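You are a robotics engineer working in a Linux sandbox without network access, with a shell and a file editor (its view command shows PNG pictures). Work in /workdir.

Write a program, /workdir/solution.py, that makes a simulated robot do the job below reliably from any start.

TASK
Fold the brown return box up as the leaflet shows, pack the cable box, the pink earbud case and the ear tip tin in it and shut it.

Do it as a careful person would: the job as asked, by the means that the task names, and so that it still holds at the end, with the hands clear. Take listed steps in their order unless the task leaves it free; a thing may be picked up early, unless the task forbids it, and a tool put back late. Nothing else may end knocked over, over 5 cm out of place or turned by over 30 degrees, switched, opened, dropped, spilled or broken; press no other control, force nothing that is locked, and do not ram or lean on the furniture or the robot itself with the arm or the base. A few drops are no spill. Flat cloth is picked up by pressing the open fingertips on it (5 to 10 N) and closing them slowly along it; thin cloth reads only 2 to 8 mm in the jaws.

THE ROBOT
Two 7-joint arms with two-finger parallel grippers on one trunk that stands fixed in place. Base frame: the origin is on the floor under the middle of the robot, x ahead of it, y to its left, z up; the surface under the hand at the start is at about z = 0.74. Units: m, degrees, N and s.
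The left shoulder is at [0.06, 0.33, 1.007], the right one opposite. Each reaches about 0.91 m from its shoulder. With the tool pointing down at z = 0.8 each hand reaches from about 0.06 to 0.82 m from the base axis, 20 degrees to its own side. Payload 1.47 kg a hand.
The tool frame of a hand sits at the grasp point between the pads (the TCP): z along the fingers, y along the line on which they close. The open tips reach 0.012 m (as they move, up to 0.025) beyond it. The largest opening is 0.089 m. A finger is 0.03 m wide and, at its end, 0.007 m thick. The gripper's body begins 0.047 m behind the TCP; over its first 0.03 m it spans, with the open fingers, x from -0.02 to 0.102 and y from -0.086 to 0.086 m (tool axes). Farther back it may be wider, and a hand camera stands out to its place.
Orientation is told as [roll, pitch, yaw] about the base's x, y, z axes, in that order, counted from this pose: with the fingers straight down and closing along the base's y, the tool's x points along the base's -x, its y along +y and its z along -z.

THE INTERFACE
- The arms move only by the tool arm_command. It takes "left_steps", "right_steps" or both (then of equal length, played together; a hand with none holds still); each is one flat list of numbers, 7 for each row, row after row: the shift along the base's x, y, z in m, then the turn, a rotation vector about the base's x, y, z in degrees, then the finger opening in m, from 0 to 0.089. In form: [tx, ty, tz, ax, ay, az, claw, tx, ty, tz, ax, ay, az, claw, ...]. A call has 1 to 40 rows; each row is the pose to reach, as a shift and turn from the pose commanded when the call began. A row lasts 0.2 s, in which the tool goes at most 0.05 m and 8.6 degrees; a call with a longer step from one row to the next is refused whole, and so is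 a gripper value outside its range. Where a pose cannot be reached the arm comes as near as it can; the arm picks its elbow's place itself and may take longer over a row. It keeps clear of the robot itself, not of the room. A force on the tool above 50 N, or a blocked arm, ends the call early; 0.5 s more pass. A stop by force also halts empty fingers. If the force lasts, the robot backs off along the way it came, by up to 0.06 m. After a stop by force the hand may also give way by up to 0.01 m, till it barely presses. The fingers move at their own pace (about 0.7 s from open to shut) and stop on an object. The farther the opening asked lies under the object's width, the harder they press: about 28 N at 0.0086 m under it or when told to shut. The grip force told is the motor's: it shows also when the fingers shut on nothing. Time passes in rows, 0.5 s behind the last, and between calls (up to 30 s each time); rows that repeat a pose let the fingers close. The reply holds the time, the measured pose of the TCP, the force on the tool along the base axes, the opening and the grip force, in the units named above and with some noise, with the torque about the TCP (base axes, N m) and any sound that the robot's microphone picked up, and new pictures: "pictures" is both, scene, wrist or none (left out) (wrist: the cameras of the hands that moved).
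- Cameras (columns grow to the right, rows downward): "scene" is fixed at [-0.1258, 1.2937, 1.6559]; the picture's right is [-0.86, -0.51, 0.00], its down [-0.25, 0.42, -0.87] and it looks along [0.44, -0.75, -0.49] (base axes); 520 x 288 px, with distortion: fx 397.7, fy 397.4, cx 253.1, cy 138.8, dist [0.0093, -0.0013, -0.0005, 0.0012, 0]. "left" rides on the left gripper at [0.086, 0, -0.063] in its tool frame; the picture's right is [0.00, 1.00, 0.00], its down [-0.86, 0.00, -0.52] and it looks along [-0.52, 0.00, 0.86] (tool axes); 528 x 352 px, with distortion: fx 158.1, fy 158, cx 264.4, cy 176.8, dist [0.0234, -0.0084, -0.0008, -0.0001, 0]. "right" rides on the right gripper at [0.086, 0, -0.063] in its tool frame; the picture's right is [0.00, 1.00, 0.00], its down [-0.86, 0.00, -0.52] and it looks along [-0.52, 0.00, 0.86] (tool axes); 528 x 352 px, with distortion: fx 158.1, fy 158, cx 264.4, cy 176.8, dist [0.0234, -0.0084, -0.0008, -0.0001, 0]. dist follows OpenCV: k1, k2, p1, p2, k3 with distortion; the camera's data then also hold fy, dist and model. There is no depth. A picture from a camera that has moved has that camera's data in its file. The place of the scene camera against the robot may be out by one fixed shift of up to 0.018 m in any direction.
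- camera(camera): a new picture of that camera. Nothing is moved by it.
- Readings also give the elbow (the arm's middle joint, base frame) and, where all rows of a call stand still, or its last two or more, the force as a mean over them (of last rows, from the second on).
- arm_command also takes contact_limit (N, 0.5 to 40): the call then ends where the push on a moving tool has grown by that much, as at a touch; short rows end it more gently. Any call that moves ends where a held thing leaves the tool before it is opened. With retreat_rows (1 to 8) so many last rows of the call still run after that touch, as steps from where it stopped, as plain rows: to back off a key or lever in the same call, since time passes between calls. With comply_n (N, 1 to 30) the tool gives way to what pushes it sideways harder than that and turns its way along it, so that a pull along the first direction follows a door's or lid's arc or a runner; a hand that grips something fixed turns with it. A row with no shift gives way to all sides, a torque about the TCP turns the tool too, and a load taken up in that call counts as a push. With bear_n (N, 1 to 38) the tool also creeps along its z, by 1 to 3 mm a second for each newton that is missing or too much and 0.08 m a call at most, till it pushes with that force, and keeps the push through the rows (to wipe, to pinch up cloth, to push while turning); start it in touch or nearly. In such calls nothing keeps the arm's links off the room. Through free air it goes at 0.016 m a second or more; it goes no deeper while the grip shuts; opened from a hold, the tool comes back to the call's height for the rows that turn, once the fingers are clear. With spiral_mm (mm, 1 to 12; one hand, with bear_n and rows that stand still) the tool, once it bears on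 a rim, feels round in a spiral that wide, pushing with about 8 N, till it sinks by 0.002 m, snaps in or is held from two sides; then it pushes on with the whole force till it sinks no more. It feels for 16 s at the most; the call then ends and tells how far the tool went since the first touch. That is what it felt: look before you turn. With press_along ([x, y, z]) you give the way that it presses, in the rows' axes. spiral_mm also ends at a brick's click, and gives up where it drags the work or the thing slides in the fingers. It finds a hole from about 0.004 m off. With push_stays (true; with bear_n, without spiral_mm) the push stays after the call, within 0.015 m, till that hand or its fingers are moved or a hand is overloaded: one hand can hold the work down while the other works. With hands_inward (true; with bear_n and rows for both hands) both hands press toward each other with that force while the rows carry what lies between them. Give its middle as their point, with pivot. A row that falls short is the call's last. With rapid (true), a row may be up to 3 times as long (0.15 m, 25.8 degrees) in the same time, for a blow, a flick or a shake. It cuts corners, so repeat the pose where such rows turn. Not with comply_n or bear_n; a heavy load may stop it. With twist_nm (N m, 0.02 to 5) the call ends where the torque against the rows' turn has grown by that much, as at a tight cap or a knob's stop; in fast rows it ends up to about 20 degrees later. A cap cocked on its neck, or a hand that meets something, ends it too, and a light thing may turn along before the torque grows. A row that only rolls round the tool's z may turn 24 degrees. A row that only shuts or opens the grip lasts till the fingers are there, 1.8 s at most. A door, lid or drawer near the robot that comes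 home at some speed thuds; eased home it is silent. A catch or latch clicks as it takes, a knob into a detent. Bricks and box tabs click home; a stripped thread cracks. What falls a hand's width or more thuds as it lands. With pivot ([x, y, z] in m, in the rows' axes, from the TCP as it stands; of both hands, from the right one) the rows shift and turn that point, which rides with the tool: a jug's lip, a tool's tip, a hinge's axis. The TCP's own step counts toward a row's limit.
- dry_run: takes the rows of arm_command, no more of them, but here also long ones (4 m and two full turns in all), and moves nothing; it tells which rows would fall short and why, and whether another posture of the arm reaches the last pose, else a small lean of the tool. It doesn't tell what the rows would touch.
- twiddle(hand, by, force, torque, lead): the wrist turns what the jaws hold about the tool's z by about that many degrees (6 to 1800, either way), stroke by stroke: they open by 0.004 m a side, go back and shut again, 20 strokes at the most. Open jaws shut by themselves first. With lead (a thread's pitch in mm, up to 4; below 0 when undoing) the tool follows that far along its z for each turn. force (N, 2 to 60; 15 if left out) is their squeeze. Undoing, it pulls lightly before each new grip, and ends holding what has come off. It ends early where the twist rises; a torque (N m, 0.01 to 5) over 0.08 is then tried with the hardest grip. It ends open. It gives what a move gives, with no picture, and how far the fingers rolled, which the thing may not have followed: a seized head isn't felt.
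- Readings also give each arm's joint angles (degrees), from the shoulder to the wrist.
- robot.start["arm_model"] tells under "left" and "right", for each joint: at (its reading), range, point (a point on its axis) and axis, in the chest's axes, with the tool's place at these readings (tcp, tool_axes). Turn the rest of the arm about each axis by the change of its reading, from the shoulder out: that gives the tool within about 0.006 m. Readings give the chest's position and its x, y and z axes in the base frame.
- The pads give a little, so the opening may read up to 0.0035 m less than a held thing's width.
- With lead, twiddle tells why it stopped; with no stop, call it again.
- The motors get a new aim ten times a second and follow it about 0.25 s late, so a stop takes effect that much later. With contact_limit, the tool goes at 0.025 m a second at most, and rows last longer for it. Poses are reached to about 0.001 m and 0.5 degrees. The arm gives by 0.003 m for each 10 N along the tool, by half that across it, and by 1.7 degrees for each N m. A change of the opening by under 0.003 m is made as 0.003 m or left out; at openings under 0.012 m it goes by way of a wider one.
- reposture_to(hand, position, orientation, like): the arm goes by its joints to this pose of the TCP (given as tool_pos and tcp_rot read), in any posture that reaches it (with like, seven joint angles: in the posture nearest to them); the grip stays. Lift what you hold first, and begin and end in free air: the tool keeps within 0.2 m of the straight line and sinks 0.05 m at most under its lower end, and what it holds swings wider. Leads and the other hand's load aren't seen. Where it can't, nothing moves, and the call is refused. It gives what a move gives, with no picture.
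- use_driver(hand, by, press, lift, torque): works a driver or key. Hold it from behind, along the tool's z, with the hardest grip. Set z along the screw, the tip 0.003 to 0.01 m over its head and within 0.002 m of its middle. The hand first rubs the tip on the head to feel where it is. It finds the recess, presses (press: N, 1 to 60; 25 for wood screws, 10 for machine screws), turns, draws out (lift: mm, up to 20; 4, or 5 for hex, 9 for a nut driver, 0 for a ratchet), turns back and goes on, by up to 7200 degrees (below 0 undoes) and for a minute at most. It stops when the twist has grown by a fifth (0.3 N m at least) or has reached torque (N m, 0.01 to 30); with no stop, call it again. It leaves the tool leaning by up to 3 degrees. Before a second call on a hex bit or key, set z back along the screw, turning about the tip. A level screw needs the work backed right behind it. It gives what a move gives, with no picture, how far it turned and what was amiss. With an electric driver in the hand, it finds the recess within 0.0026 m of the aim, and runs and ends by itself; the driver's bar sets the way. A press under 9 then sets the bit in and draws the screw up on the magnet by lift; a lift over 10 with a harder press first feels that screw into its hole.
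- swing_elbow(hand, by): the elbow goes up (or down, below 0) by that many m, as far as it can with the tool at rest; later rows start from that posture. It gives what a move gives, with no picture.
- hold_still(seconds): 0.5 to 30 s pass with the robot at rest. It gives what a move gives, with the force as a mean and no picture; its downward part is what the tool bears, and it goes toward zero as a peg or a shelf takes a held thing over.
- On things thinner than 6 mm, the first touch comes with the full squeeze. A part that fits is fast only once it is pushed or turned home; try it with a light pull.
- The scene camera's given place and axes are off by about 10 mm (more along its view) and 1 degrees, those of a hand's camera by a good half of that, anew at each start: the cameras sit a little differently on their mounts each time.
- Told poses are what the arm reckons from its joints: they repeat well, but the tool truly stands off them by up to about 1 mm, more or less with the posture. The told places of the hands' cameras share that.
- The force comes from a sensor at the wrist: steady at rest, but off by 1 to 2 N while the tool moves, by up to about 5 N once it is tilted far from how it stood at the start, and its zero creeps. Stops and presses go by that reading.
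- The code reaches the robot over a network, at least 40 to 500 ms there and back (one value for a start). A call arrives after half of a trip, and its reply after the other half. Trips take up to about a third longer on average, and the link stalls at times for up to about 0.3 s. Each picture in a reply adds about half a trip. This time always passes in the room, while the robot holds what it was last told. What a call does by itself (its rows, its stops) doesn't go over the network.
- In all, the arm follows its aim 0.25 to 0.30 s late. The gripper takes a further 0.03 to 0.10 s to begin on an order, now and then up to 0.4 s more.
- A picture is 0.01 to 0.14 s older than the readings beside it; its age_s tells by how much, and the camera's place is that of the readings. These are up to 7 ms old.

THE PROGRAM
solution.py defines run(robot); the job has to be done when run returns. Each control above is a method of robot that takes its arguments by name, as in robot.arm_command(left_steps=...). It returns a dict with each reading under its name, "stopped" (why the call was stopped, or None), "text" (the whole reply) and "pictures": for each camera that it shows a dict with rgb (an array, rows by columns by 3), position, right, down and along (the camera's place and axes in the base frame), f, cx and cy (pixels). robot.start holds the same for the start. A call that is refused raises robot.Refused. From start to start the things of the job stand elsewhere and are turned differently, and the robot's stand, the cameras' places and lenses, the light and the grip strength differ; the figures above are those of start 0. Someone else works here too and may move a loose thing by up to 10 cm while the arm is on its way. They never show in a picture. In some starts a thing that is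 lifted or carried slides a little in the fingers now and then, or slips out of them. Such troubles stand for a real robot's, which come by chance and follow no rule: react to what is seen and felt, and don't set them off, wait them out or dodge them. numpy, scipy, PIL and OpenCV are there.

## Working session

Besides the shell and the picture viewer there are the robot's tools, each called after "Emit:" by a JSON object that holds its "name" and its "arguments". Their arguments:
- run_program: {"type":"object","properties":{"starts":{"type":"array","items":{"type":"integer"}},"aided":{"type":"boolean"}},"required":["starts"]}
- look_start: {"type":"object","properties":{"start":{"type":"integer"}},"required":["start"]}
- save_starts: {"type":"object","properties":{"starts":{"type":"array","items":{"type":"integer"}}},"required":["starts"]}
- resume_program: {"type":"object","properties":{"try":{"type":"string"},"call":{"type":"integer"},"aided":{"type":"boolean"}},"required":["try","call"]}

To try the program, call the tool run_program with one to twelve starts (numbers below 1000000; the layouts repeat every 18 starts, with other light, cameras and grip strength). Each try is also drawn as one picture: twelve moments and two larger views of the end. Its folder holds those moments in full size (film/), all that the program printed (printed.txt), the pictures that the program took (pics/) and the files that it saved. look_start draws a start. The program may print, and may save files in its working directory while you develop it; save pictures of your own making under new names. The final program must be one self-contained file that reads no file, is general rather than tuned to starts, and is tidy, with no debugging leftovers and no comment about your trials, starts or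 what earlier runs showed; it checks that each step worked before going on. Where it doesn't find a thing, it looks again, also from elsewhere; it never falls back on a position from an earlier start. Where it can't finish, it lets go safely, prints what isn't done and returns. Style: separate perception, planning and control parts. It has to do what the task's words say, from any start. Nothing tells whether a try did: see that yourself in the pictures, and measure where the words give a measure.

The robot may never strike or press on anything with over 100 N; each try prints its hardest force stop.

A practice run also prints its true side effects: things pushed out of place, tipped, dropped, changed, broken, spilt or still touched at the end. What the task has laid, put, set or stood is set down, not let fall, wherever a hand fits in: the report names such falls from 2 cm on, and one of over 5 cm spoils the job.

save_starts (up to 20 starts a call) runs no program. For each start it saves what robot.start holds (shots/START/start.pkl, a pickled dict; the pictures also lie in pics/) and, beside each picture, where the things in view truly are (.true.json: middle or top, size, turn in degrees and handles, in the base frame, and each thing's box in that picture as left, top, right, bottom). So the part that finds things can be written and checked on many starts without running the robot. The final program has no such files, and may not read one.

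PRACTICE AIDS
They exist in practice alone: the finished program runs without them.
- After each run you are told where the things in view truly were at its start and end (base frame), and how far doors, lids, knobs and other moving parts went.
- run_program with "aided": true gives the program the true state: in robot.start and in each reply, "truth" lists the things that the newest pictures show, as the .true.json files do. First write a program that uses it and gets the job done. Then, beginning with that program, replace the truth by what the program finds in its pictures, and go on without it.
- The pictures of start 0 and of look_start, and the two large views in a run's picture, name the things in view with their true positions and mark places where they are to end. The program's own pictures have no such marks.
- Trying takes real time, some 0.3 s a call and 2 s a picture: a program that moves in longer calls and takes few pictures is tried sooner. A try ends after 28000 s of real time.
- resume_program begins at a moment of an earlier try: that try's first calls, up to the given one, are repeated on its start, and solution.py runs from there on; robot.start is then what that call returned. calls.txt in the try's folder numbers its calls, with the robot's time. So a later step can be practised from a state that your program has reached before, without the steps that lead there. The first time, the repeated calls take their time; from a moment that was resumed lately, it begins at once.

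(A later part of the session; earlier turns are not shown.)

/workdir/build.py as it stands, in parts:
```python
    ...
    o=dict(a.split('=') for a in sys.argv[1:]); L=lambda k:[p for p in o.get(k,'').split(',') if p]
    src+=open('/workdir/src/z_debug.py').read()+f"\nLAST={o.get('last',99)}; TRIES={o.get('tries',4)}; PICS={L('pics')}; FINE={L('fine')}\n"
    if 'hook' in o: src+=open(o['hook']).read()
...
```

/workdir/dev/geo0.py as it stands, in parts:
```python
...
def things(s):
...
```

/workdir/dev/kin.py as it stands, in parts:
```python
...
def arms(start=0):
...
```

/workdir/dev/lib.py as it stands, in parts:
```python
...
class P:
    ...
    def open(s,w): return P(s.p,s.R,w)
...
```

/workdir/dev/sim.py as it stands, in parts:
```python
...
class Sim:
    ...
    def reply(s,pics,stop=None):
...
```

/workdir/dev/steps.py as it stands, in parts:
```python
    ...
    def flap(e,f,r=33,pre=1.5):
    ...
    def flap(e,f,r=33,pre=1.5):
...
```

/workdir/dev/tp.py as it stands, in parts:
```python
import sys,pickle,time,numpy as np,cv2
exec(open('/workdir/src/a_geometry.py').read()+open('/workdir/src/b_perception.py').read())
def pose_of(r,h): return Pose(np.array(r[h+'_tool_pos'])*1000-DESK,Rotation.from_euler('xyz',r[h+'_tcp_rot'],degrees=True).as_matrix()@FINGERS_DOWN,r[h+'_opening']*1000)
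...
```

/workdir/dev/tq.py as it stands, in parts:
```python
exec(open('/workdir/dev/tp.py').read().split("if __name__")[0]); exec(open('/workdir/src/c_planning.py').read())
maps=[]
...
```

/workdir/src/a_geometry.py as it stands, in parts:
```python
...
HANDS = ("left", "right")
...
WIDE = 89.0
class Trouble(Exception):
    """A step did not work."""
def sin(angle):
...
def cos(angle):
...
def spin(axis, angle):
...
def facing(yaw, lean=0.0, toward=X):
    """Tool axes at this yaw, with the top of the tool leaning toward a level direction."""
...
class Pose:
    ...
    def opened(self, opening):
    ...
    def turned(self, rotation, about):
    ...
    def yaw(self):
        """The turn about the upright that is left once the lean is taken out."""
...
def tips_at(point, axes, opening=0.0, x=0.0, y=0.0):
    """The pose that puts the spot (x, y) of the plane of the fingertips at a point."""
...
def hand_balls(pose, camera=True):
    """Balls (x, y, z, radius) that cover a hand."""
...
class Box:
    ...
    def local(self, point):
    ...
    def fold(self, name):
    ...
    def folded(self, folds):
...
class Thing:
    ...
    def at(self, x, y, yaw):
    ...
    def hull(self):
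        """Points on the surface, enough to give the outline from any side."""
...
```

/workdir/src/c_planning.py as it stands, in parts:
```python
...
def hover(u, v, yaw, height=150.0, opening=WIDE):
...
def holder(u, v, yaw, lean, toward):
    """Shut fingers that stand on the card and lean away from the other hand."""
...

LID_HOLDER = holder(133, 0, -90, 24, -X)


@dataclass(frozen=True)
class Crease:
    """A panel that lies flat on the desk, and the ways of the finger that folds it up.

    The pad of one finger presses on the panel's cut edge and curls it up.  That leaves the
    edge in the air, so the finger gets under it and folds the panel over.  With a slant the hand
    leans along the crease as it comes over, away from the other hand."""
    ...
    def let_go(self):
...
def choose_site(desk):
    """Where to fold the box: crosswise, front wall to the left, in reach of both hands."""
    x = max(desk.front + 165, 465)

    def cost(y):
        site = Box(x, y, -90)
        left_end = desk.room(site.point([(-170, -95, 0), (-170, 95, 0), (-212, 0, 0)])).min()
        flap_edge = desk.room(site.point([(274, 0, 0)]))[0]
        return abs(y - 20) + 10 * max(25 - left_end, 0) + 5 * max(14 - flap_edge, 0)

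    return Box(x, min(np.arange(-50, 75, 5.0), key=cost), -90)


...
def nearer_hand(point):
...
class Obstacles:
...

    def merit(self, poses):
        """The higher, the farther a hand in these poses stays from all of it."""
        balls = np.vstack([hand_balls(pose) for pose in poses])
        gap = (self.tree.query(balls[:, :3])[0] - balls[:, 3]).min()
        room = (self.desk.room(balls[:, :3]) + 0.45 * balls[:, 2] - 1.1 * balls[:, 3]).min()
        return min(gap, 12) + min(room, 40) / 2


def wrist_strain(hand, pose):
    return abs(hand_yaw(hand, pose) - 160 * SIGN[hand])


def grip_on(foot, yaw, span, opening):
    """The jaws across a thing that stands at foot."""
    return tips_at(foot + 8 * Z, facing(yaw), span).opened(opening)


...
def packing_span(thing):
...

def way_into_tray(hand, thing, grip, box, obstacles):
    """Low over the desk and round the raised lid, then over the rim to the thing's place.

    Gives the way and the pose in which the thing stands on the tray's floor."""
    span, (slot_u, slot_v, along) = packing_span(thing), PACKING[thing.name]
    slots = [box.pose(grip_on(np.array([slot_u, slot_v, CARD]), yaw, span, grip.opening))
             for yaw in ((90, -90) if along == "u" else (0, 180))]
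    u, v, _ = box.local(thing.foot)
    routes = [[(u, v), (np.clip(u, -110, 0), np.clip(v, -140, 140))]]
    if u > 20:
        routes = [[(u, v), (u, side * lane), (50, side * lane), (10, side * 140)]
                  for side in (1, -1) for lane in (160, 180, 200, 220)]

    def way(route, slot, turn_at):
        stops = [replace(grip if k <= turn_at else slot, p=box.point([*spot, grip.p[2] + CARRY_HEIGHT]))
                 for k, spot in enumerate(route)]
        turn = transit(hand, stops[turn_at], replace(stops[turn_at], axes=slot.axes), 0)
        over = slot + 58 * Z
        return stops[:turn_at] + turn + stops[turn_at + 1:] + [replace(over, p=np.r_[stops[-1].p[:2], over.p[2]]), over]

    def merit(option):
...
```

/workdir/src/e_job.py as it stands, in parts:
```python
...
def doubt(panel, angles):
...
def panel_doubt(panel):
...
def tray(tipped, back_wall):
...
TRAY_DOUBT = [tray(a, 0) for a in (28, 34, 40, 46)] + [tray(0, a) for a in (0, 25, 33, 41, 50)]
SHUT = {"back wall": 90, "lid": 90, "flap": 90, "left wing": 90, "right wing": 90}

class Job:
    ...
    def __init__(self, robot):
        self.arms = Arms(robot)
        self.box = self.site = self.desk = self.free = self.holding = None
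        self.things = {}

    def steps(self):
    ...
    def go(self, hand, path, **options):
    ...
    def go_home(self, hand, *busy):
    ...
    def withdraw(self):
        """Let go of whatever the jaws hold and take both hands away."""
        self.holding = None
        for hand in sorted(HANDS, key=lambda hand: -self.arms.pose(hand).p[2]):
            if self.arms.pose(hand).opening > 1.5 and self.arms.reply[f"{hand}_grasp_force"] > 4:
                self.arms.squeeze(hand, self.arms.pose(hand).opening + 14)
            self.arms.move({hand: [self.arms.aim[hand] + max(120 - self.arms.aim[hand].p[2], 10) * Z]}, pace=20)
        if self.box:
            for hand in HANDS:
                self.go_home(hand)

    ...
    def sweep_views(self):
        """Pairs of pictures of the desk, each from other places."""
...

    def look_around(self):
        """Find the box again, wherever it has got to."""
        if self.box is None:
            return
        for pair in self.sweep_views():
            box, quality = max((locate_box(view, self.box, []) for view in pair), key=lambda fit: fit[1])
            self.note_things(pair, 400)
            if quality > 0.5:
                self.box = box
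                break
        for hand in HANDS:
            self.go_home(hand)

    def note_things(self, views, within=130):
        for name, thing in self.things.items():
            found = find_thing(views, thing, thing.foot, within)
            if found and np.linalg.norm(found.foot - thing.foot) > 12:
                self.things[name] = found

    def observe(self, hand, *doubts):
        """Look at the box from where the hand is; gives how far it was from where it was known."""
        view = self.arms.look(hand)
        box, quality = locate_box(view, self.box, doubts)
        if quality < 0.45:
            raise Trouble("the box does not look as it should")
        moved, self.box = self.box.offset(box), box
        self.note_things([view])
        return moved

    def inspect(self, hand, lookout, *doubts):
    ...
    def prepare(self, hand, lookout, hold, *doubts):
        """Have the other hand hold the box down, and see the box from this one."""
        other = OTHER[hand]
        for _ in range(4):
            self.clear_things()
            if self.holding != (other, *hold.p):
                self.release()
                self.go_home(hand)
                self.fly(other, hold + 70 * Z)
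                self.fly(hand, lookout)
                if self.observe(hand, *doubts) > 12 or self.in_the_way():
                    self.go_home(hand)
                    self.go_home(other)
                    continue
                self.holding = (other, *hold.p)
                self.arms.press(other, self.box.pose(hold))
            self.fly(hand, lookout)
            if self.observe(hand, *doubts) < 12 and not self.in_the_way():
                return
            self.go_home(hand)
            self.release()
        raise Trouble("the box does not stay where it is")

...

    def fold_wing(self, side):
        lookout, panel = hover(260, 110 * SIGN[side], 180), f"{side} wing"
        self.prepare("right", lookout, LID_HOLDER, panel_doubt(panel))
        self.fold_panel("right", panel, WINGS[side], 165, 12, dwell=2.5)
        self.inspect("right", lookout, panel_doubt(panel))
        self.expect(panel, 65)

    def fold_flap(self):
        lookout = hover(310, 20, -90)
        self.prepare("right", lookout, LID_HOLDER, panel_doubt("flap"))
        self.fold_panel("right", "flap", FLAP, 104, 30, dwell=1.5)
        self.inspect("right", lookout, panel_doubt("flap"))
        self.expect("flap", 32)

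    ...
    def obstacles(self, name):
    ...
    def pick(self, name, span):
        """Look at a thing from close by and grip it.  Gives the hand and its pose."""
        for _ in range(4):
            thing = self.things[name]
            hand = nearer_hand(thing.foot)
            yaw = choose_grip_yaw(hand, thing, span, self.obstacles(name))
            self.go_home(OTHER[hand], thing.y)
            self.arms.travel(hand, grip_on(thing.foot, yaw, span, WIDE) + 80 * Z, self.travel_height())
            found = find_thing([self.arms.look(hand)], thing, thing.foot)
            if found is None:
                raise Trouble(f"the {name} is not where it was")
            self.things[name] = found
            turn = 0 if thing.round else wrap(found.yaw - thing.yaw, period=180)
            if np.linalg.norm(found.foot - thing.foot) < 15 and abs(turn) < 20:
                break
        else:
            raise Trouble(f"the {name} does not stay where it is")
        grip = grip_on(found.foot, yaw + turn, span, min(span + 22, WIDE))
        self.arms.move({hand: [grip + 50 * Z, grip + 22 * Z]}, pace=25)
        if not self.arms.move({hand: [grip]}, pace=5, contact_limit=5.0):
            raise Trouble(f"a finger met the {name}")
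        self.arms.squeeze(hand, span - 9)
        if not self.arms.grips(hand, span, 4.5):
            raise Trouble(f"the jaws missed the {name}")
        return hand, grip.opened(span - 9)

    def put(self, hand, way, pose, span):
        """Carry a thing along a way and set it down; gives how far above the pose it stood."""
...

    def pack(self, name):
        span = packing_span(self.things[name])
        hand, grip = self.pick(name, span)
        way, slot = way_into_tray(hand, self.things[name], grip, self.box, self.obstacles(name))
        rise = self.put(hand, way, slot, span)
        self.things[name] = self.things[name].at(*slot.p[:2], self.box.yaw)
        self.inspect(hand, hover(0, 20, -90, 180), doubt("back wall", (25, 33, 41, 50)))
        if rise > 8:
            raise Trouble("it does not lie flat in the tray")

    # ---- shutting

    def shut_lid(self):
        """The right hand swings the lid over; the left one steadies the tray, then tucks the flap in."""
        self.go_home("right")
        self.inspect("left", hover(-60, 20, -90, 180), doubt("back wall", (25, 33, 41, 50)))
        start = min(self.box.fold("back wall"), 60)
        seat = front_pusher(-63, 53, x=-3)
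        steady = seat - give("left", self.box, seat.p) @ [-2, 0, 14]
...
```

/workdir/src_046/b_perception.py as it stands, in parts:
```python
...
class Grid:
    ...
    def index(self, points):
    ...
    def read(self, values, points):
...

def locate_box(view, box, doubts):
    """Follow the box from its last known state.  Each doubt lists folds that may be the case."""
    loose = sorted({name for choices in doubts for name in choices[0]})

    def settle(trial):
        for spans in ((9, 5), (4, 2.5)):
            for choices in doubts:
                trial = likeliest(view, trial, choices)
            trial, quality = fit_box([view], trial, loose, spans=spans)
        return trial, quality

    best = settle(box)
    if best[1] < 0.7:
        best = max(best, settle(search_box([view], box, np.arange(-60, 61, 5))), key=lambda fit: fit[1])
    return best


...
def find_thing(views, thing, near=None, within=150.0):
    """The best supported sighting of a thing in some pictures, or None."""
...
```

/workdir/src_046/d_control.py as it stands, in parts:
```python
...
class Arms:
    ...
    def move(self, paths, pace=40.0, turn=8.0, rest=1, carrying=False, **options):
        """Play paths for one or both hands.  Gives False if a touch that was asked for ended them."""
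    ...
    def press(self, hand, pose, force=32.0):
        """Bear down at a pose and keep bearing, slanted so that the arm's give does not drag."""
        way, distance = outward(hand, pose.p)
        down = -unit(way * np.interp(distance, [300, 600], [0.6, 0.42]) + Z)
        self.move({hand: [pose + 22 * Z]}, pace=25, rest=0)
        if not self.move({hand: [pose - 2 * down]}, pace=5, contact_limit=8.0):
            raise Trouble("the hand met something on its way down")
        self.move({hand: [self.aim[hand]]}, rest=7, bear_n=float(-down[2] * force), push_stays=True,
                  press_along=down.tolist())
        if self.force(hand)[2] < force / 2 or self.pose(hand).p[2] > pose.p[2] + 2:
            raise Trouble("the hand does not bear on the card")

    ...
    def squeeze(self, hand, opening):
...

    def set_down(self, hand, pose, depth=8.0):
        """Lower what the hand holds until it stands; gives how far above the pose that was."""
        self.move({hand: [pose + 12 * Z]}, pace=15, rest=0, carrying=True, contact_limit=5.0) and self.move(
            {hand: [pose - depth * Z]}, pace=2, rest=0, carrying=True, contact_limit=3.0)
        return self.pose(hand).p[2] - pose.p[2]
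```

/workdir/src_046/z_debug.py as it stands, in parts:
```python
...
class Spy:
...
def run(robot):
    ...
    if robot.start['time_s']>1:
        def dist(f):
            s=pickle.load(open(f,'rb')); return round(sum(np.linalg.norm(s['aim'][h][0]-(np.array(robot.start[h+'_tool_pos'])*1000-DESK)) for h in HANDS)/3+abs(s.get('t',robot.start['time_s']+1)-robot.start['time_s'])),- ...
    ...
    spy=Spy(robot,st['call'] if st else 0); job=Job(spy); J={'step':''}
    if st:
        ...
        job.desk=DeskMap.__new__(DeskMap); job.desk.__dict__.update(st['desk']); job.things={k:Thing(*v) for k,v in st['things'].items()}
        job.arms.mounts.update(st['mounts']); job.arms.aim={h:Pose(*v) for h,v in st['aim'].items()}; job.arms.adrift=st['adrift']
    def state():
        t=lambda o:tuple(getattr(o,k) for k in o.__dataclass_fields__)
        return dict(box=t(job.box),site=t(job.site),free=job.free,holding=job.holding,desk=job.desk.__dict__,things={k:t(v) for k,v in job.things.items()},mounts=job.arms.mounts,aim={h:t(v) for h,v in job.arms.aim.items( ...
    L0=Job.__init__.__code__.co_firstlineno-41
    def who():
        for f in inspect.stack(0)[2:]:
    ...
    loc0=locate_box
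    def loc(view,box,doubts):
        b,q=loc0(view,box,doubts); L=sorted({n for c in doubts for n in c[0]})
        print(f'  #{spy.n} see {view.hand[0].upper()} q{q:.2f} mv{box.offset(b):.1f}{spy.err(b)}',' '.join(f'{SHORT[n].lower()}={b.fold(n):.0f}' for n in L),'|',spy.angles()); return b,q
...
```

View /workdir/runs/046_start11/film.png

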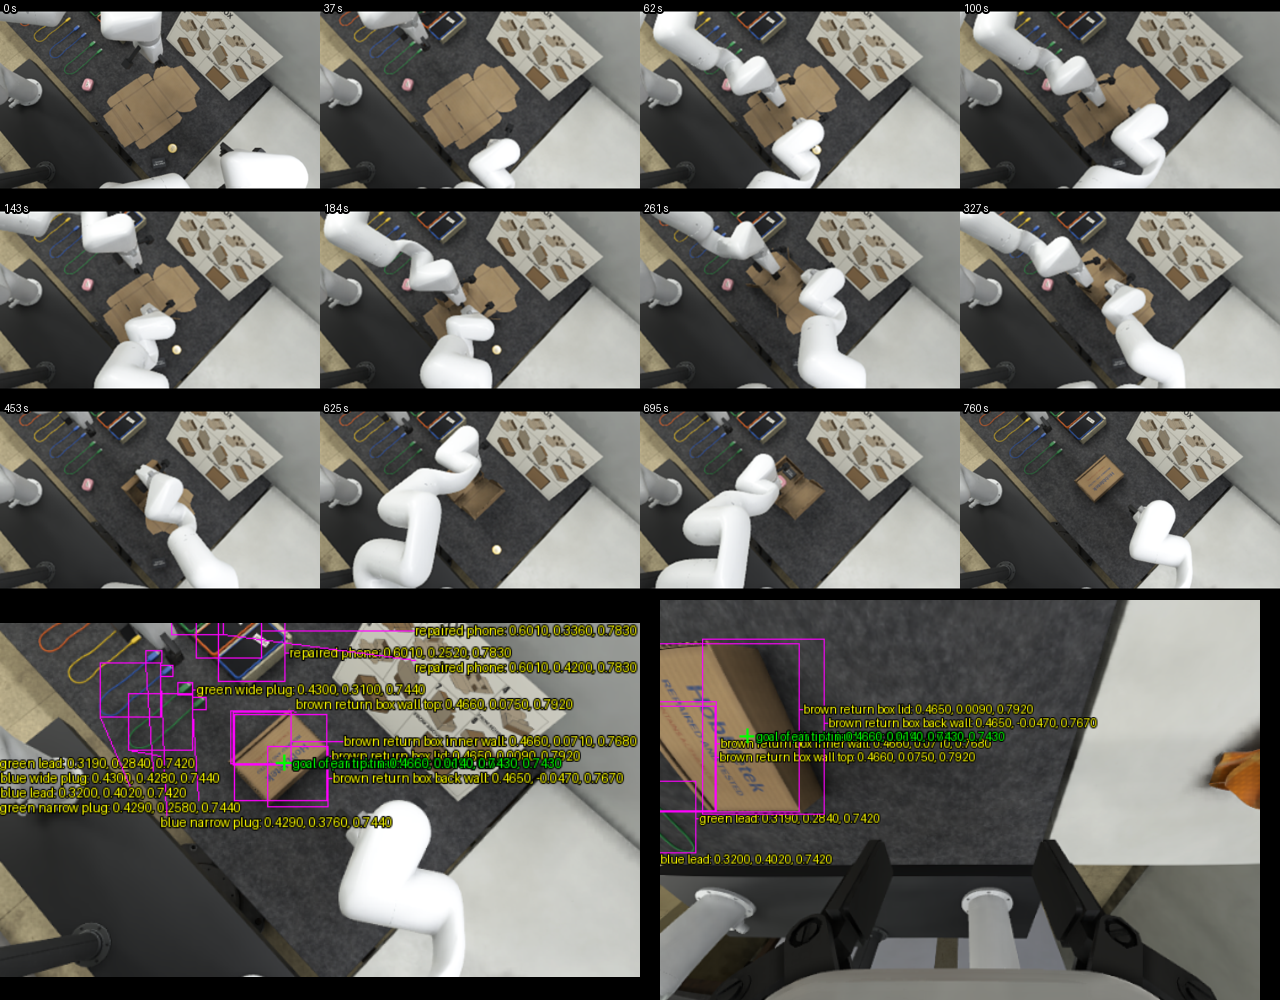

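```bash
cd /workdir && python3 - <<'EOF'
def sub(p,pairs):
    s=open(p).read()
    for a,b in pairs:
        if isinstance(a,tuple): a=s[s.index(a[0]):s.index(a[1],s.index(a[0]))]
        assert s.count(a)==1,(p,a,s.count(a)); s=s.replace(a,b)
    open(p,'w').write(s)
open('dev/ed.py','w').write('''def sub(p,pairs):
    p='/workdir/src/'+p+'.py'; s=open(p).read()
    for a,b in pairs:
        if isinstance(a,tuple): a=s[s.index(a[0]):s.index(a[1],s.index(a[0]))]
        assert s.count(a)==1,(p,a,s.count(a)); s=s.replace(a,b)
    open(p,'w').write(s)
''')
sub('src/c_planning.py',[
("max(desk.front + 165, 465)","max(desk.front + 165, 475)"),
('''LID_HOLDER = holder(133, 0, -90, 24, -X)
''','''LID_HOLDER = holder(133, 0, -90, 24, -X)


def way_down(hold, box):
    """To just above a holder's pose; if the lid stands up, on the arc that takes it down along."""
    if box.fold("back wall") < 10:
        return [hold + 22 * Z]
    return [hold + 66 * ((cos(angle) - 1) * X + sin(angle) * Z) for angle in (65, 50, 35, 20, 8)]
'''),
('''def way_into_tray(''','''def lies_packed(thing, box):
    """Whether a thing lies in the tray and leaves room for the wings and the flap."""
    u, v, _ = box.local(thing.hull()).T
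    return u.min() > -45 and u.max() < 58 and abs(v).max() < 81


def way_into_tray('''),
('''    routes = [[(u, v), (np.clip(u, -110, 0), np.clip(v, -140, 140))]]
    if u > 20:
''','''    routes = [[(u, v), (np.clip(u, -110, 0), np.clip(v, -140, 140))]]
    if abs(u) < 60 and abs(v) < 90:
        routes = [[(u, v)]]
    elif u > 20:
'''),
])
sub('src/d_control.py',[
('''        self.move({hand: [pose + 22 * Z]}, pace=25, rest=0)
        if not self.move({hand: [pose - 2 * down]}''','''        if not self.move({hand: [pose - 2 * down]}'''),
('''    def set_down(self''','''    def let_go(self, hand):
        """If the jaws hold something, lower it until it is borne, and open them."""
        pose = self.pose(hand)
        if pose.opening > 1.5 and self.reply[f"{hand}_grasp_force"] > 4:
            self.move({hand: [self.aim[hand] - max(pose.p[2] - 28, 1) * Z]}, pace=4, contact_limit=3.0)
            self.squeeze(hand, pose.opening + 14)

    def set_down(self'''),
])
sub('src/e_job.py',[
('''            if self.arms.pose(hand).opening > 1.5 and self.arms.reply[f"{hand}_grasp_force"] > 4:
                self.arms.squeeze(hand, self.arms.pose(hand).opening + 14)
''','''            self.arms.let_go(hand)
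'''),
(('    def look_around(self)','    def observe('),'''    def look_around(self):
        """Find the box and the things again, wherever they have got to."""
        if self.box is None:
            return
        missing, best = set(self.things) - self.packed, (self.box, 0.45)
        for pair in self.sweep_views():
            fits = [locate_box(view, self.box, [], turn=180) for view in pair]
            best = max(best, *fits, key=lambda fit: fit[1])
            missing -= self.note_things(pair, 450)
            if best[1] > 0.6 and not missing:
                break
        self.box = best[0]
        for hand in HANDS:
            self.go_home(hand)

    def note_things(self, views, within=130):
        """Follow things that have moved; gives the names of all that were seen."""
        seen = set()
        for name, thing in self.things.items():
            found = find_thing(views, thing, thing.foot, within)
            if found:
                seen.add(name)
                if np.linalg.norm(found.foot - thing.foot) > 12:
                    self.things[name] = found
        return seen

'''),
('''        self.things = {}
''','''        self.things, self.packed = {}, set()
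'''),
('''                self.arms.press(other, self.box.pose(hold))
''','''                self.go(other, way_down(hold, self.box), pace=20, rest=0)
                self.arms.press(other, self.box.pose(hold))
'''),
('''        self.prepare("right", lookout, LID_HOLDER, panel_doubt(panel))
''','''        self.hold_lid(lookout, panel)
'''),
('''        self.prepare("right", lookout, LID_HOLDER, panel_doubt("flap"))
''','''        self.hold_lid(lookout, "flap")
'''),
('''    def fold_wing(self, side):''','''    def hold_lid(self, lookout, panel):
        doubts = [panel_doubt(panel)] if self.holding else [TRAY_DOUBT, panel_doubt(panel)]
        self.prepare("right", lookout, LID_HOLDER, *doubts)
        self.box = self.box.folded(tray(38, 0))

    def fold_wing(self, side):'''),
(('    def pack(self, name):','    # ---- shutting'),'''    def pack(self, name):
        thing, span = self.things[name], packing_span(self.things[name])
        self.packed.discard(name)
        if not lies_packed(thing, self.box) or fingers_fit(thing, span, self.obstacles(name)):
            hand, grip = self.pick(name, span)
            way, slot = way_into_tray(hand, self.things[name], grip, self.box, self.obstacles(name))
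            rise = self.put(hand, way, slot, span)
            self.things[name] = self.things[name].at(*slot.p[:2], slot.yaw() + 90 * (span == thing.length))
            self.inspect(hand, hover(0, 20, -90, 180), OPEN_LID)
            if rise > 8 or not lies_packed(self.things[name], self.box):
                raise Trouble("it does not lie well in the tray")
        self.packed.add(name)

'''),
('''doubt("back wall", (25, 33, 41, 50)))
        start''','''OPEN_LID)
        start'''),
('''SHUT = {''','''OPEN_LID = doubt("back wall", (25, 33, 41, 50))
SHUT = {'''),
])
sub('src/b_perception.py',[
("def locate_box(view, box, doubts):","def locate_box(view, box, doubts, turn=60):"),
("np.arange(-60, 61, 5)","np.arange(-turn, turn + 1, 5)"),
])
sub('src/z_debug.py',[("def loc(view,box,doubts):\n        b,q=loc0(view,box,doubts)","def loc(view,box,doubts,**k):\n        b,q=loc0(view,box,doubts,**k)"),
("job.arms.adrift=st['adrift']","job.arms.adrift=st['adrift']; job.packed=st.get('packed',set())"),
("adrift=job.arms.adrift,","adrift=job.arms.adrift,packed=job.packed,")])
EOF
grep -n "choose_grip_yaw" -A 10 src/c_planning.py; cat runs/046_start11/out.txt | cut -c1-170 | awk '/^\[13\]/,0'; grep -a -B6 -A3 "held thing" runs/04[14]_start12/out.txt | cut -c1-220 | head -40
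```

```text
361:def choose_grip_yaw(hand, thing, span, obstacles):
362-    turns = range(0, 360, 30) if thing.round else (0, 180) if span == thing.width else (90, 270)
363-
364-    def merit(yaw):
365-        pose = grip_on(thing.foot, yaw, span, min(span + 22, WIDE))
366-        return obstacles.merit([pose, pose + 40 * Z]) - wrist_strain(hand, pose) / 30
367-
368-    return max((thing.yaw + turn for turn in turns), key=merit)
369-
370-
371-CARRY_HEIGHT = 32.0
[13] pack the cable box call 262 t=604 cpu=42 (463,13,-91)
  #265 pick cable box (268,-310,146) err(-2,-1,0)
  #268 pick:463 R w55.1  
  #269 put:470 R w55.1  
  #271 set_down 0.4
  #276 see R q0.72 mv1.3 err(-1,-2,-1) bw=35 | 
[14] pack the earbud case call 276 t=636 cpu=45 (464,12,-91)
  #279 pick earbud case (277,166,30) err(-1,2,0)
  #282 pick:463 L w43.9  
  #283 put:470 L w43.9  
  #285 set_down -0.2
  #290 see L q0.77 mv3.3 err(-3,0,-1) bw=38 | 
[15] pack the ear tip tin call 290 t=671 cpu=46 (466,14,-91)
  #293 pick ear tip tin (361,-323,135) err(-1,1,0)
  #296 pick:463 R w38.3  
  #297 put:470 R w38.3  
  #299 set_down -0.1
  #304 see R q0.68 mv3.7 err(-1,-3,-1) bw=34 | 
[16] shut the lid call 304 t=701 cpu=48 (463,12,-91)
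  #307 see L q0.78 mv3.7 err(-3,0,-1) bw=40 | 
  #311 shut_lid:510 L e(0,1,3) F(-1,0,6)  
  #312 shut_lid:512 L e(-1,1,3) F(-2,0,6) BW=90 LID=34 
  #313 shut_lid:513 L e(-2,2,6) F(-3,-2,10) LID=32 
  #314 shut_lid:514 L e(-2,2,6) F(-3,-2,10) LID=63 
  #316 shut_lid:516 RB=90 BW=85 LID=72 FL=101 
  #317 shut_lid:517 LID=77 FL=94 
  #319 shut_lid:519 BW=87 LID=92 FL=88 
  #323 see L q0.87 mv6.7 err(-4,3,0) bw=85 lid=89 | 
DONE t=760

runs/044_start12/out.txt-  #10 survey earbud case (408,198,74) err(-2,2,0)
runs/044_start12/out.txt-  #10 survey ear tip tin (386,-310,1) err(1,1,0)
runs/044_start12/out.txt-  #10 survey cable box (552,-306,74) err(-1,2,-1)
runs/044_start12/out.txt-[1] raise the right side call 10 t=17 cpu=6 (468,-68,28)
runs/044_start12/out.txt-  #13 pick earbud case (409,198,75) err(-1,2,1)
runs/044_start12/out.txt-  #16 pick:447 L w43.9  
runs/044_start12/out.txt:  #17 put:454 L e(-73,18,0) w32.6  stopped in row 6 (left hand): the held thing left the tool; the commanded pose is now the measured one 
runs/044_start12/out.txt:raise the right side: stopped in row 6 (left hand): the held thing left the tool; the commanded pose is now the measured one
runs/044_start12/out.txt-FAILED raise the right side
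```

```bash
cd /workdir && python3 - <<'EOF'
exec(open('dev/ed.py').read())
sub('c_planning',[
(('    def merit(self, poses):','def wrist_strain'),'''    def gap(self, poses):
        """How near a hand in these poses comes to the box and the things."""
        balls = np.vstack([hand_balls(pose) for pose in poses])
        return (self.tree.query(balls[:, :3])[0] - balls[:, 3]).min()

    def merit(self, poses):
        """The higher, the farther a hand in these poses stays from all of it."""
        balls = np.vstack([hand_balls(pose) for pose in poses])
        room = (self.desk.room(balls[:, :3]) + 0.45 * balls[:, 2] - 1.1 * balls[:, 3]).min()
        return min(self.gap(poses), 12) + min(room, 40) / 2


'''),
("tips_at(foot + 8 * Z, facing(yaw), span)","tips_at(foot + 5.5 * Z, facing(yaw), span)"),
(('def choose_grip_yaw','CARRY_HEIGHT ='),'''def choose_grip(hand, thing, span, obstacles):
    """The open jaws across a thing, turned so that they have most room."""
    turns = range(0, 360, 30) if thing.round else (0, 180) if span == thing.width else (90, 270)
    grips = [grip_on(thing.foot, thing.yaw + turn, span, span + play) for turn in turns for play in (22, 10)]
    return max(grips, key=lambda grip: obstacles.merit([grip, grip + 40 * Z]) - wrist_strain(hand, grip) / 30
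               + 4 * (obstacles.gap([grip]) > 2) * (grip.opening - span) / 6)


'''),
('''def way_into_tray(''','''def can_grip(thing, span, obstacles):
    return obstacles.gap([choose_grip(nearer_hand(thing.foot), thing, span, obstacles)]) > -2


def way_into_tray('''),
("+ 4 * (obstacles.gap([grip]) > 2) * (grip.opening - span) / 6)","+ (grip.opening - span) / 2 * (obstacles.gap([grip]) > 2))"),
])
sub('e_job',[
("fingers_fit(","can_grip("),
('''            yaw = choose_grip_yaw(hand, thing, span, self.obstacles(name))
''','''            grip = choose_grip(hand, thing, span, self.obstacles(name))
'''),
("grip_on(thing.foot, yaw, span, WIDE) + 80 * Z","grip.opened(WIDE) + 82 * Z"),
("grip = grip_on(found.foot, yaw + turn, span, min(span + 22, WIDE))","grip = grip.turned(spin(Z, turn), thing.foot) + (found.foot - thing.foot)"),
("grip + 50 * Z, grip + 22 * Z]","grip + 55 * Z, grip + 25 * Z]"),
])
EOF
python3 dev/flow.py 0 11 | cut -c1-150 && python3 build.py tries=4 pics=left,wing,flap,inner,shut
```

```text
0 252 639; 11 231 598; 
raise the right side     gap 9 (11, make_up)  max 668 (0, r)  min 293 (11, r) x 353 11 box 999 None roll 86 (11, l, travel)
raise the left side      gap 9 (11, make_up)  max 663 (0, r)  min 369 (11, r) x 397 11 box 8 (11, r, press) roll 86 (11, l, travel)
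lay the box crosswise    gap 39 (11, travel)  max 670 (0, r)  min 242 (11, r) x 242 11 box 16 (0, r, carry_box) roll 139 (11, r, carry_box)
fold the back ears in    gap 45 (11, fold_ears)  max 660 (0, r)  min 296 (11, r) x 303 11 box 5 (0, r, fold_ears) roll 135 (11, r, travel)
fold the front ears in   gap 45 (11, fold_ears)  max 651 (0, l)  min 275 (11, l) x 303 11 box 5 (0, l, fold_ears) roll 41 (11, l, travel)
raise the front wall     gap 16 (11, raise_front_wall)  max 676 (0, l)  min 402 (11, l) x 335 11 box 26 (0, l, raise_front_wall) roll 47 (11, l, trave
lock the inner wall      gap 10 (11, lock_inner_wall)  max 594 (0, r)  min 408 (0, l) x 425 11 box -3 (0, l, lock_inner_wall) roll 37 (11, r, travel)
crease the back wall     gap 86 (11, travel)  max 627 (0, r)  min 423 (11, r) x 475 11 box 7 (0, r, squeeze) roll 45 (11, r, travel)
fold the left wing       gap 9 (11, curl_edge)  max 686 (0, r)  min 408 (0, l) x 430 0 box 15 (0, l, press) roll 108 (11, r, fold_panel)
fold the right wing      gap 30 (11, curl_edge)  max 588 (0, r)  min 259 (11, r) x 262 11 box 70 (11, r, curl_edge) roll 119 (11, r, curl_edge)
fold the flap            gap 12 (11, curl_edge)  max 496 (0, r)  min 349 (11, r) x 365 11 box 38 (0, r, curl_edge) roll 106 (11, r, travel)
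raise the back wall      gap 63 (11, travel)  max 636 (0, r)  min 408 (0, l) x 430 0 box -9 (0, r, swing_tray) roll 46 (11, l, travel)
pack the cable box       gap 123 (11, travel)  max 687 (0, r)  min 200 (11, r) x 255 11 box 3 (0, r, squeeze) roll 57 (11, r, put)
pack the earbud case     gap 86 (11, travel)  max 615 (0, r)  min 274 (11, l) x 278 11 box 30 (0, l, put) roll 67 (11, l, travel)
pack the ear tip tin     gap 119 (11, travel)  max 687 (0, r)  min 200 (11, r) x 255 11 box 10 (11, r, put) roll 57 (11, r, put)
shut the lid             gap 36 (0, shut_lid)  max 626 (0, l)  min 408 (0, l) x 430 0 box -5 (0, r, shut_lid) roll 120 (11, l, shut_lid)
```

```bash
cd /workdir && python3 build.py tries=4 pics=shut
```

```text
(no output)
```

Emit:
{"name": "run_program", "arguments": {"starts": [4,12,14,16], "aided": true}}

```text
start 4: the program ran to its end; ended at 948 s after 396 calls; force stops 0; side effects: none; picture: runs/051_start4/film.png
truly, at the start (base frame, m): brown return box middle [0.539, -0.29, 0.741], turned 173.0 degrees; cable box middle [0.299, -0.355, 0.749], turned -95.0 degrees; brown return box inside top [0.539, -0.292, 0.743], turned 173.0 degrees; pink earbud case middle [0.302, -0.034, 0.751], turned 0.0 degrees; ear tip tin middle [0.35, -0.214, 0.748], turned 44.0 degrees; brown return box right lid wing middle [0.414, -0.448, 0.741], turned to 0.0 degrees (shut 90.0, open 0.0); brown return box right front ear middle [0.434, -0.189, 0.741], turned to -0.0 degrees (shut 90.0, open 0.0); brown return box right back ear middle [0.413, -0.362, 0.741], turned to 0.0 degrees (shut 90.0, open 0.0); brown return box inner wall middle [0.556, -0.148, 0.741], turned to 0.0 degrees (shut 90.0, open 0.0); brown return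 box wall top middle [0.553, -0.176, 0.741], turned to 0.0 degrees (shut 90.0, open 0.0); brown return box front wall middle [0.549, -0.204, 0.741], turned to -0.0 degrees (shut 90.0, open 0.0); brown return box right side middle [0.423, -0.276, 0.741], turned to -0.0 degrees (shut 90.0, open 0.0); brown return box lid middle [0.519, -0.457, 0.741], turned to -0.0 degrees (shut 90.0, open 0.0); brown return box lid flap middle [0.51, -0.534, 0.741], turned to -0.0 degrees (shut 90.0, open 0.0); brown return box back wall middle [0.529, -0.376, 0.741], turned to -0.0 degrees (shut 90.0, open 0.0); brown return box left front ear middle [0.665, -0.217, 0.741], turned to -0.0 degrees (shut 90.0, open 0.0)
truly, at the end (base frame, m): brown return box inside top [0.473, 0.0, 0.743], turned 178.0 degrees; green wide plug middle [0.43, 0.31, 0.744], turned -90.0 degrees; green narrow plug middle [0.429, 0.258, 0.744], turned -90.0 degrees; blue narrow plug middle [0.429, 0.376, 0.744], turned -90.0 degrees; green lead middle [0.319, 0.284, 0.742]; blue wide plug middle [0.43, 0.428, 0.744], turned -90.0 degrees; repaired phone middle [0.601, 0.252, 0.783], turned -90.0 degrees; repaired phone middle [0.601, 0.336, 0.783], turned -90.0 degrees; blue lead middle [0.32, 0.402, 0.742]; repaired phone middle [0.601, 0.42, 0.783], turned -90.0 degrees; brown return box wall top middle [0.475, 0.06, 0.792], turned to 84.0 degrees (shut 90.0, open 0.0); brown return box back wall middle [0.471, -0.061, 0.767], turned to 87.4 degrees (shut 90.0, open 0.0); brown return box front wall middle [0.475, 0.063, 0.767], turned to 89.5 degrees (shut 90.0, open 0.0); brown return box inner wall middle [0.475, 0.056, 0.768], turned to 95.2 degrees (shut 90.0, open 0.0); brown return box lid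 middle [0.473, -0.006, 0.792], turned to 92.2 degrees (shut 90.0, open 0.0); brown return box right side middle [0.382, 0.004, 0.767], turned to 91.4 degrees (shut 90.0, open 0.0)
truly, parts that move: brown return box right lid wing turns from 90 (shut) to 0 (open) degrees: 0 at the start, 0 to 162.9 on the way, 94.6 at the end; brown return box right front ear turns from 90 (shut) to 0 (open) degrees: -0 at the start, -75.7 to 156.1 on the way, 89.6 at the end; brown return box right back ear turns from 90 (shut) to 0 (open) degrees: 0 at the start, -75.6 to 161.6 on the way, 89.5 at the end; brown return box inner wall turns from 90 (shut) to 0 (open) degrees: 0 at the start, 0 to 109.1 on the way, 95.2 at the end; brown return box wall top turns from 90 (shut) to 0 (open) degrees: 0 at the start, 0 to 98.6 on the way, 84 at the end; brown return box front wall turns from 90 (shut) to 0 (open) degrees: -0 at the start, -0.1 to 90.5 on the way, 89.5 at the end; brown return box right side turns from 90 (shut) to 0 (open) degrees: -0 at the start, -0 to 160 on the way, 91.4 at the end; brown return box lid turns from 90 (shut) to 0 (open) degrees: -0 at the start, -0.4 to 92.4 on the way, 92.2 at the end

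start 12: the program ran to its end; ended at 873 s after 369 calls; force stops 0; side effects: none; picture: runs/051_start12/film.png
truly, at the start (base frame, m): brown return box middle [0.469, -0.068, 0.741], turned -62.0 degrees; cable box middle [0.553, -0.308, 0.749], turned -105.0 degrees; brown return box inside top [0.471, -0.067, 0.743], turned -62.0 degrees; pink earbud case middle [0.41, 0.196, 0.751], turned 74.0 degrees; ear tip tin middle [0.385, -0.311, 0.748], turned -47.0 degrees; brown return box left side middle [0.415, 0.035, 0.741], turned to 0.0 degrees (shut 90.0, open 0.0); brown return box left front ear middle [0.337, -0.006, 0.741], turned to -0.0 degrees (shut 90.0, open 0.0); brown return box left back ear middle [0.491, 0.076, 0.741], turned to 0.0 degrees (shut 90.0, open 0.0); brown return box right front ear middle [0.446, -0.212, 0.741], turned to -0.0 degrees (shut 90.0, open 0.0); brown return box inner wall middle [0.343, -0.135, 0.741], turned to -0.0 degrees (shut 90.0, open 0.0); brown return box wall top middle [0.367, -0.122, 0.741], turned to -0.0 degrees (shut 90.0, open 0.0); brown return box front wall middle [0.392, -0.108, 0.741], turned to -0.0 degrees (shut 90.0, open 0.0); brown return box right side middle [0.524, -0.171, 0.741], turned to 0.0 degrees (shut 90.0, open 0.0); brown return box back wall middle [0.546, -0.027, 0.741], turned to -0.0 degrees (shut 90.0, open 0.0); brown return box left lid wing middle [0.571, 0.105, 0.741], turned to 0.0 degrees (shut 90.0, open 0.0); brown return box lid middle [0.618, 0.011, 0.741], turned to -0.0 degrees (shut 90.0, open 0.0)
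truly, at the end (base frame, m): brown return box middle [0.473, 0.02, 0.741], turned -179.0 degrees; brown return box inside top [0.473, 0.019, 0.743], turned -179.0 degrees; brown return box lid middle [0.473, 0.013, 0.792], turned to 91.9 degrees (shut 90.0, open 0.0); brown return box back wall middle [0.474, -0.042, 0.767], turned to 87.4 degrees (shut 90.0, open 0.0); brown return box right lid wing middle [0.388, 0.015, 0.774], turned to 94.6 degrees (shut 90.0, open 0.0); brown return box left lid wing middle [0.559, 0.017, 0.774], turned to 94.2 degrees (shut 90.0, open 0.0); brown return box wall top middle [0.473, 0.079, 0.792], turned to 84.3 degrees (shut 90.0, open 0.0); brown return box right side middle [0.382, 0.019, 0.767], turned to 91.3 degrees (shut 90.0, open 0.0); brown return box left side middle [0.564, 0.022, 0.767], turned to 91.3 degrees (shut 90.0, open 0.0); brown return box lid flap middle [0.473, 0.071, 0.772], turned to 87.7 degrees (shut 90.0, open 0.0); brown return box inner wall middle [0.473, 0.075, 0.768], turned to 94.8 degrees (shut 90.0, open 0.0); brown return box front wall middle [0.473, 0.082, 0.767], turned to 89.5 degrees (shut 90.0, open 0.0); green narrow plug middle [0.529, 0.308, 0.744], turned -90.0 degrees; leaflet middle [0.9, -0.07, 0.873], turned -90.0 degrees; duster middle [0.533, -0.666, 0.761], its own corners [[0.491, -0.583, 0.751], [0.53, -0.635, 0.741], [0.633, -0.722, 0.754], [0.497, -0.592, 0.762]], 21% lying open
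truly, parts that move: brown return box left side turns from 90 (shut) to 0 (open) degrees: 0 at the start, 0 to 159.3 on the way, 91.3 at the end; brown return box left front ear turns from 90 (shut) to 0 (open) degrees: -0 at the start, -73.5 to 157.4 on the way, 89.6 at the end; brown return box left back ear turns from 90 (shut) to 0 (open) degrees: 0 at the start, -73.4 to 159.7 on the way, 89.5 at the end; brown return box right front ear turns from 90 (shut) to 0 (open) degrees: -0 at the start, -70.6 to 162.1 on the way, 89.6 at the end; brown return box inner wall turns from 90 (shut) to 0 (open) degrees: -0 at the start, -0 to 109.5 on the way, 94.8 at the end; brown return box wall top turns from 90 (shut) to 0 (open) degrees: -0 at the start, -0 to 98.7 on the way, 84.3 at the end; brown return box front wall turns from 90 (shut) to 0 (open) degrees: -0 at the start, -0.1 to 90.6 on the way, 89.5 at the end; brown return box right side turns from 90 (shut) to 0 (open) degrees: 0 at the start, 0 to 158.4 on the way, 91.3 at the end

start 14: the program ran to its end; ended at 777 s after 337 calls; force stops 0; side effects: none; picture: runs/051_start14/film.png
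truly, at the start (base frame, m): brown return box middle [0.361, -0.012, 0.741], turned -52.0 degrees; cable box middle [0.497, -0.204, 0.749], turned -103.0 degrees; brown return box inside top [0.362, -0.011, 0.743], turned -52.0 degrees; pink earbud case middle [0.339, 0.248, 0.751], turned -150.0 degrees; ear tip tin middle [0.262, -0.23, 0.748], turned 157.0 degrees; brown return box right front ear middle [0.363, -0.158, 0.741], turned to -0.0 degrees (shut 90.0, open 0.0); brown return box right side middle [0.432, -0.104, 0.741], turned to 0.0 degrees (shut 90.0, open 0.0); brown return box right back ear middle [0.5, -0.052, 0.741], turned to 0.0 degrees (shut 90.0, open 0.0); brown return box front wall middle [0.292, -0.065, 0.741], turned to -0.0 degrees (shut 90.0, open 0.0); brown return box left back ear middle [0.358, 0.133, 0.741], turned to 0.0 degrees (shut 90.0, open 0.0); brown return box wall top middle [0.27, -0.082, 0.741], turned to -0.0 degrees (shut 90.0, open 0.0); brown return box inner wall middle [0.248, -0.099, 0.741], turned to -0.0 degrees (shut 90.0, open 0.0); brown return box left lid wing middle [0.432, 0.176, 0.741], turned to 0.0 degrees (shut 90.0, open 0.0); brown return box left side middle [0.29, 0.08, 0.741], turned to -0.0 degrees (shut 90.0, open 0.0); brown return box back wall middle [0.43, 0.041, 0.741], turned to -0.0 degrees (shut 90.0, open 0.0); brown return box lid middle [0.494, 0.091, 0.741], turned to -0.0 degrees (shut 90.0, open 0.0)
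truly, at the end (base frame, m): brown return box inside top [0.471, 0.019, 0.743], turned 178.0 degrees; green narrow plug middle [0.429, 0.358, 0.744], turned -90.0 degrees; green wide plug middle [0.43, 0.41, 0.744], turned -90.0 degrees; repaired phone middle [0.601, 0.352, 0.783], turned -90.0 degrees; green lead middle [0.319, 0.384, 0.742]; blue narrow plug middle [0.429, 0.476, 0.744], turned -90.0 degrees; repaired phone middle [0.601, 0.436, 0.783], turned -90.0 degrees; brown return box wall top middle [0.472, 0.079, 0.792], turned to 84.1 degrees (shut 90.0, open 0.0); brown return box back wall middle [0.469, -0.042, 0.767], turned to 87.5 degrees (shut 90.0, open 0.0); brown return box front wall middle [0.472, 0.082, 0.767], turned to 89.5 degrees (shut 90.0, open 0.0); blue wide plug middle [0.43, 0.528, 0.744], turned -90.0 degrees; blue lead middle [0.32, 0.502, 0.742]; brown return box inner wall middle [0.472, 0.075, 0.768], turned to 95.0 degrees (shut 90.0, open 0.0); brown return box lid flap middle [0.472, 0.071, 0.77], turned to 86.9 degrees (shut 90.0, open 0.0); brown return box lid middle [0.471, 0.013, 0.791], turned to 92.8 degrees (shut 90.0, open 0.0); brown return box right side middle [0.38, 0.023, 0.767], turned to 91.3 degrees (shut 90.0, open 0.0)
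truly, parts that move: brown return box right front ear turns from 90 (shut) to 0 (open) degrees: -0 at the start, -72 to 157.5 on the way, 89.6 at the end; brown return box right side turns from 90 (shut) to 0 (open) degrees: 0 at the start, 0 to 158.8 on the way, 91.3 at the end; brown return box right back ear turns from 90 (shut) to 0 (open) degrees: 0 at the start, -72 to 160.1 on the way, 89.5 at the end; brown return box front wall turns from 90 (shut) to 0 (open) degrees: -0 at the start, -0.1 to 90.6 on the way, 89.5 at the end; brown return box left back ear turns from 90 (shut) to 0 (open) degrees: 0 at the start, -69.8 to 158.6 on the way, 89.5 at the end; brown return box wall top turns from 90 (shut) to 0 (open) degrees: -0 at the start, -0 to 98.7 on the way, 84.1 at the end; brown return box inner wall turns from 90 (shut) to 0 (open) degrees: -0 at the start, -0 to 108.8 on the way, 95 at the end; brown return box left lid wing turns from 90 (shut) to 0 (open) degrees: 0 at the start, 0 to 162.8 on the way, 94.2 at the end

start 16: the program ran to its end; ended at 524 s after 220 calls; force stops 0; side effects: none; picture: runs/051_start16/film.png
truly, at the start (base frame, m): brown return box middle [0.573, -0.145, 0.741], turned -76.0 degrees; cable box middle [0.732, -0.306, 0.749], turned 100.0 degrees; brown return box inside top [0.575, -0.144, 0.743], turned -76.0 degrees; pink earbud case middle [0.641, 0.113, 0.751], turned 5.0 degrees; ear tip tin middle [0.4, -0.34, 0.748], turned 43.0 degrees; brown return box right front ear middle [0.517, -0.279, 0.741], turned to -0.0 degrees (shut 90.0, open 0.0); brown return box inner wall middle [0.435, -0.179, 0.741], turned to -0.0 degrees (shut 90.0, open 0.0); brown return box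 wall top middle [0.462, -0.173, 0.741], turned to -0.0 degrees (shut 90.0, open 0.0); brown return box front wall middle [0.489, -0.166, 0.741], turned to -0.0 degrees (shut 90.0, open 0.0); brown return box right side middle [0.602, -0.258, 0.741], turned to 0.0 degrees (shut 90.0, open 0.0); brown return box left front ear middle [0.46, -0.053, 0.741], turned to -0.0 degrees (shut 90.0, open 0.0); brown return box left side middle [0.545, -0.031, 0.741], turned to 0.0 degrees (shut 90.0, open 0.0); brown return box right back ear middle [0.685, -0.237, 0.741], turned to 0.0 degrees (shut 90.0, open 0.0); duster middle [0.582, -0.666, 0.761], its own corners [[0.541, -0.584, 0.751], [0.58, -0.636, 0.741], [0.683, -0.723, 0.754], [0.547, -0.592, 0.762]], 21% lying open; brown return box back wall middle [0.657, -0.123, 0.741], turned to -0.0 degrees (shut 90.0, open 0.0); brown return box left back ear middle [0.629, -0.011, 0.741], turned to 0.0 degrees (shut 90.0, open 0.0)
truly, at the end (base frame, m): brown return box middle [0.509, 0.018, 0.741], turned 180.0 degrees; cable box middle [0.732, -0.306, 0.749], turned 100.0 degrees; brown return box inside top [0.509, 0.016, 0.743], turned 180.0 degrees; pink earbud case middle [0.615, 0.24, 0.751], turned 5.0 degrees; ear tip tin middle [0.4, -0.34, 0.748], turned 43.0 degrees; brown return box wall top middle [0.509, 0.076, 0.792], turned to 81.3 degrees (shut 90.0, open 0.0); brown return box inner wall middle [0.509, 0.073, 0.768], turned to 97.7 degrees (shut 90.0, open 0.0); brown return box front wall middle [0.509, 0.08, 0.767], turned to 89.5 degrees (shut 90.0, open 0.0); brown return box left side middle [0.599, 0.018, 0.767], turned to 91.4 degrees (shut 90.0, open 0.0); brown return box right side middle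 [0.418, 0.018, 0.767], turned to 91.5 degrees (shut 90.0, open 0.0); brown return box left back ear middle [0.571, -0.039, 0.766], turned to 92.0 degrees (shut 90.0, open 0.0); brown return box right back ear middle [0.446, -0.039, 0.766], turned to 93.0 degrees (shut 90.0, open 0.0); green lead middle [0.47, 0.334, 0.742]; brown return box back wall middle [0.509, -0.069, 0.742], turned to 0.1 degrees (shut 90.0, open 0.0); blue lead middle [0.47, 0.452, 0.742]; green narrow plug middle [0.579, 0.308, 0.744], turned -90.0 degrees
truly, parts that move: brown return box right front ear turns from 90 (shut) to 0 (open) degrees: -0 at the start, -70.1 to 160 on the way, 89.6 at the end; brown return box inner wall turns from 90 (shut) to 0 (open) degrees: -0 at the start, -0 to 109 on the way, 97.7 at the end; brown return box wall top turns from 90 (shut) to 0 (open) degrees: -0 at the start, -0 to 98.9 on the way, 81.3 at the end; brown return box front wall turns from 90 (shut) to 0 (open) degrees: -0 at the start, -0.1 to 90.5 on the way, 89.5 at the end; brown return box right side turns from 90 (shut) to 0 (open) degrees: 0 at the start, 0 to 158.2 on the way, 91.5 at the end; brown return box left front ear turns from 90 (shut) to 0 (open) degrees: -0 at the start, -70.9 to 157.6 on the way, 89.6 at the end; brown return box left side turns from 90 (shut) to 0 (open) degrees: 0 at the start, 0 to 158.5 on the way, 91.4 at the end; brown return box right back ear turns from 90 (shut) to 0 (open) degrees: 0 at the start, -70 to 161.7 on the way, 93 at the end
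```

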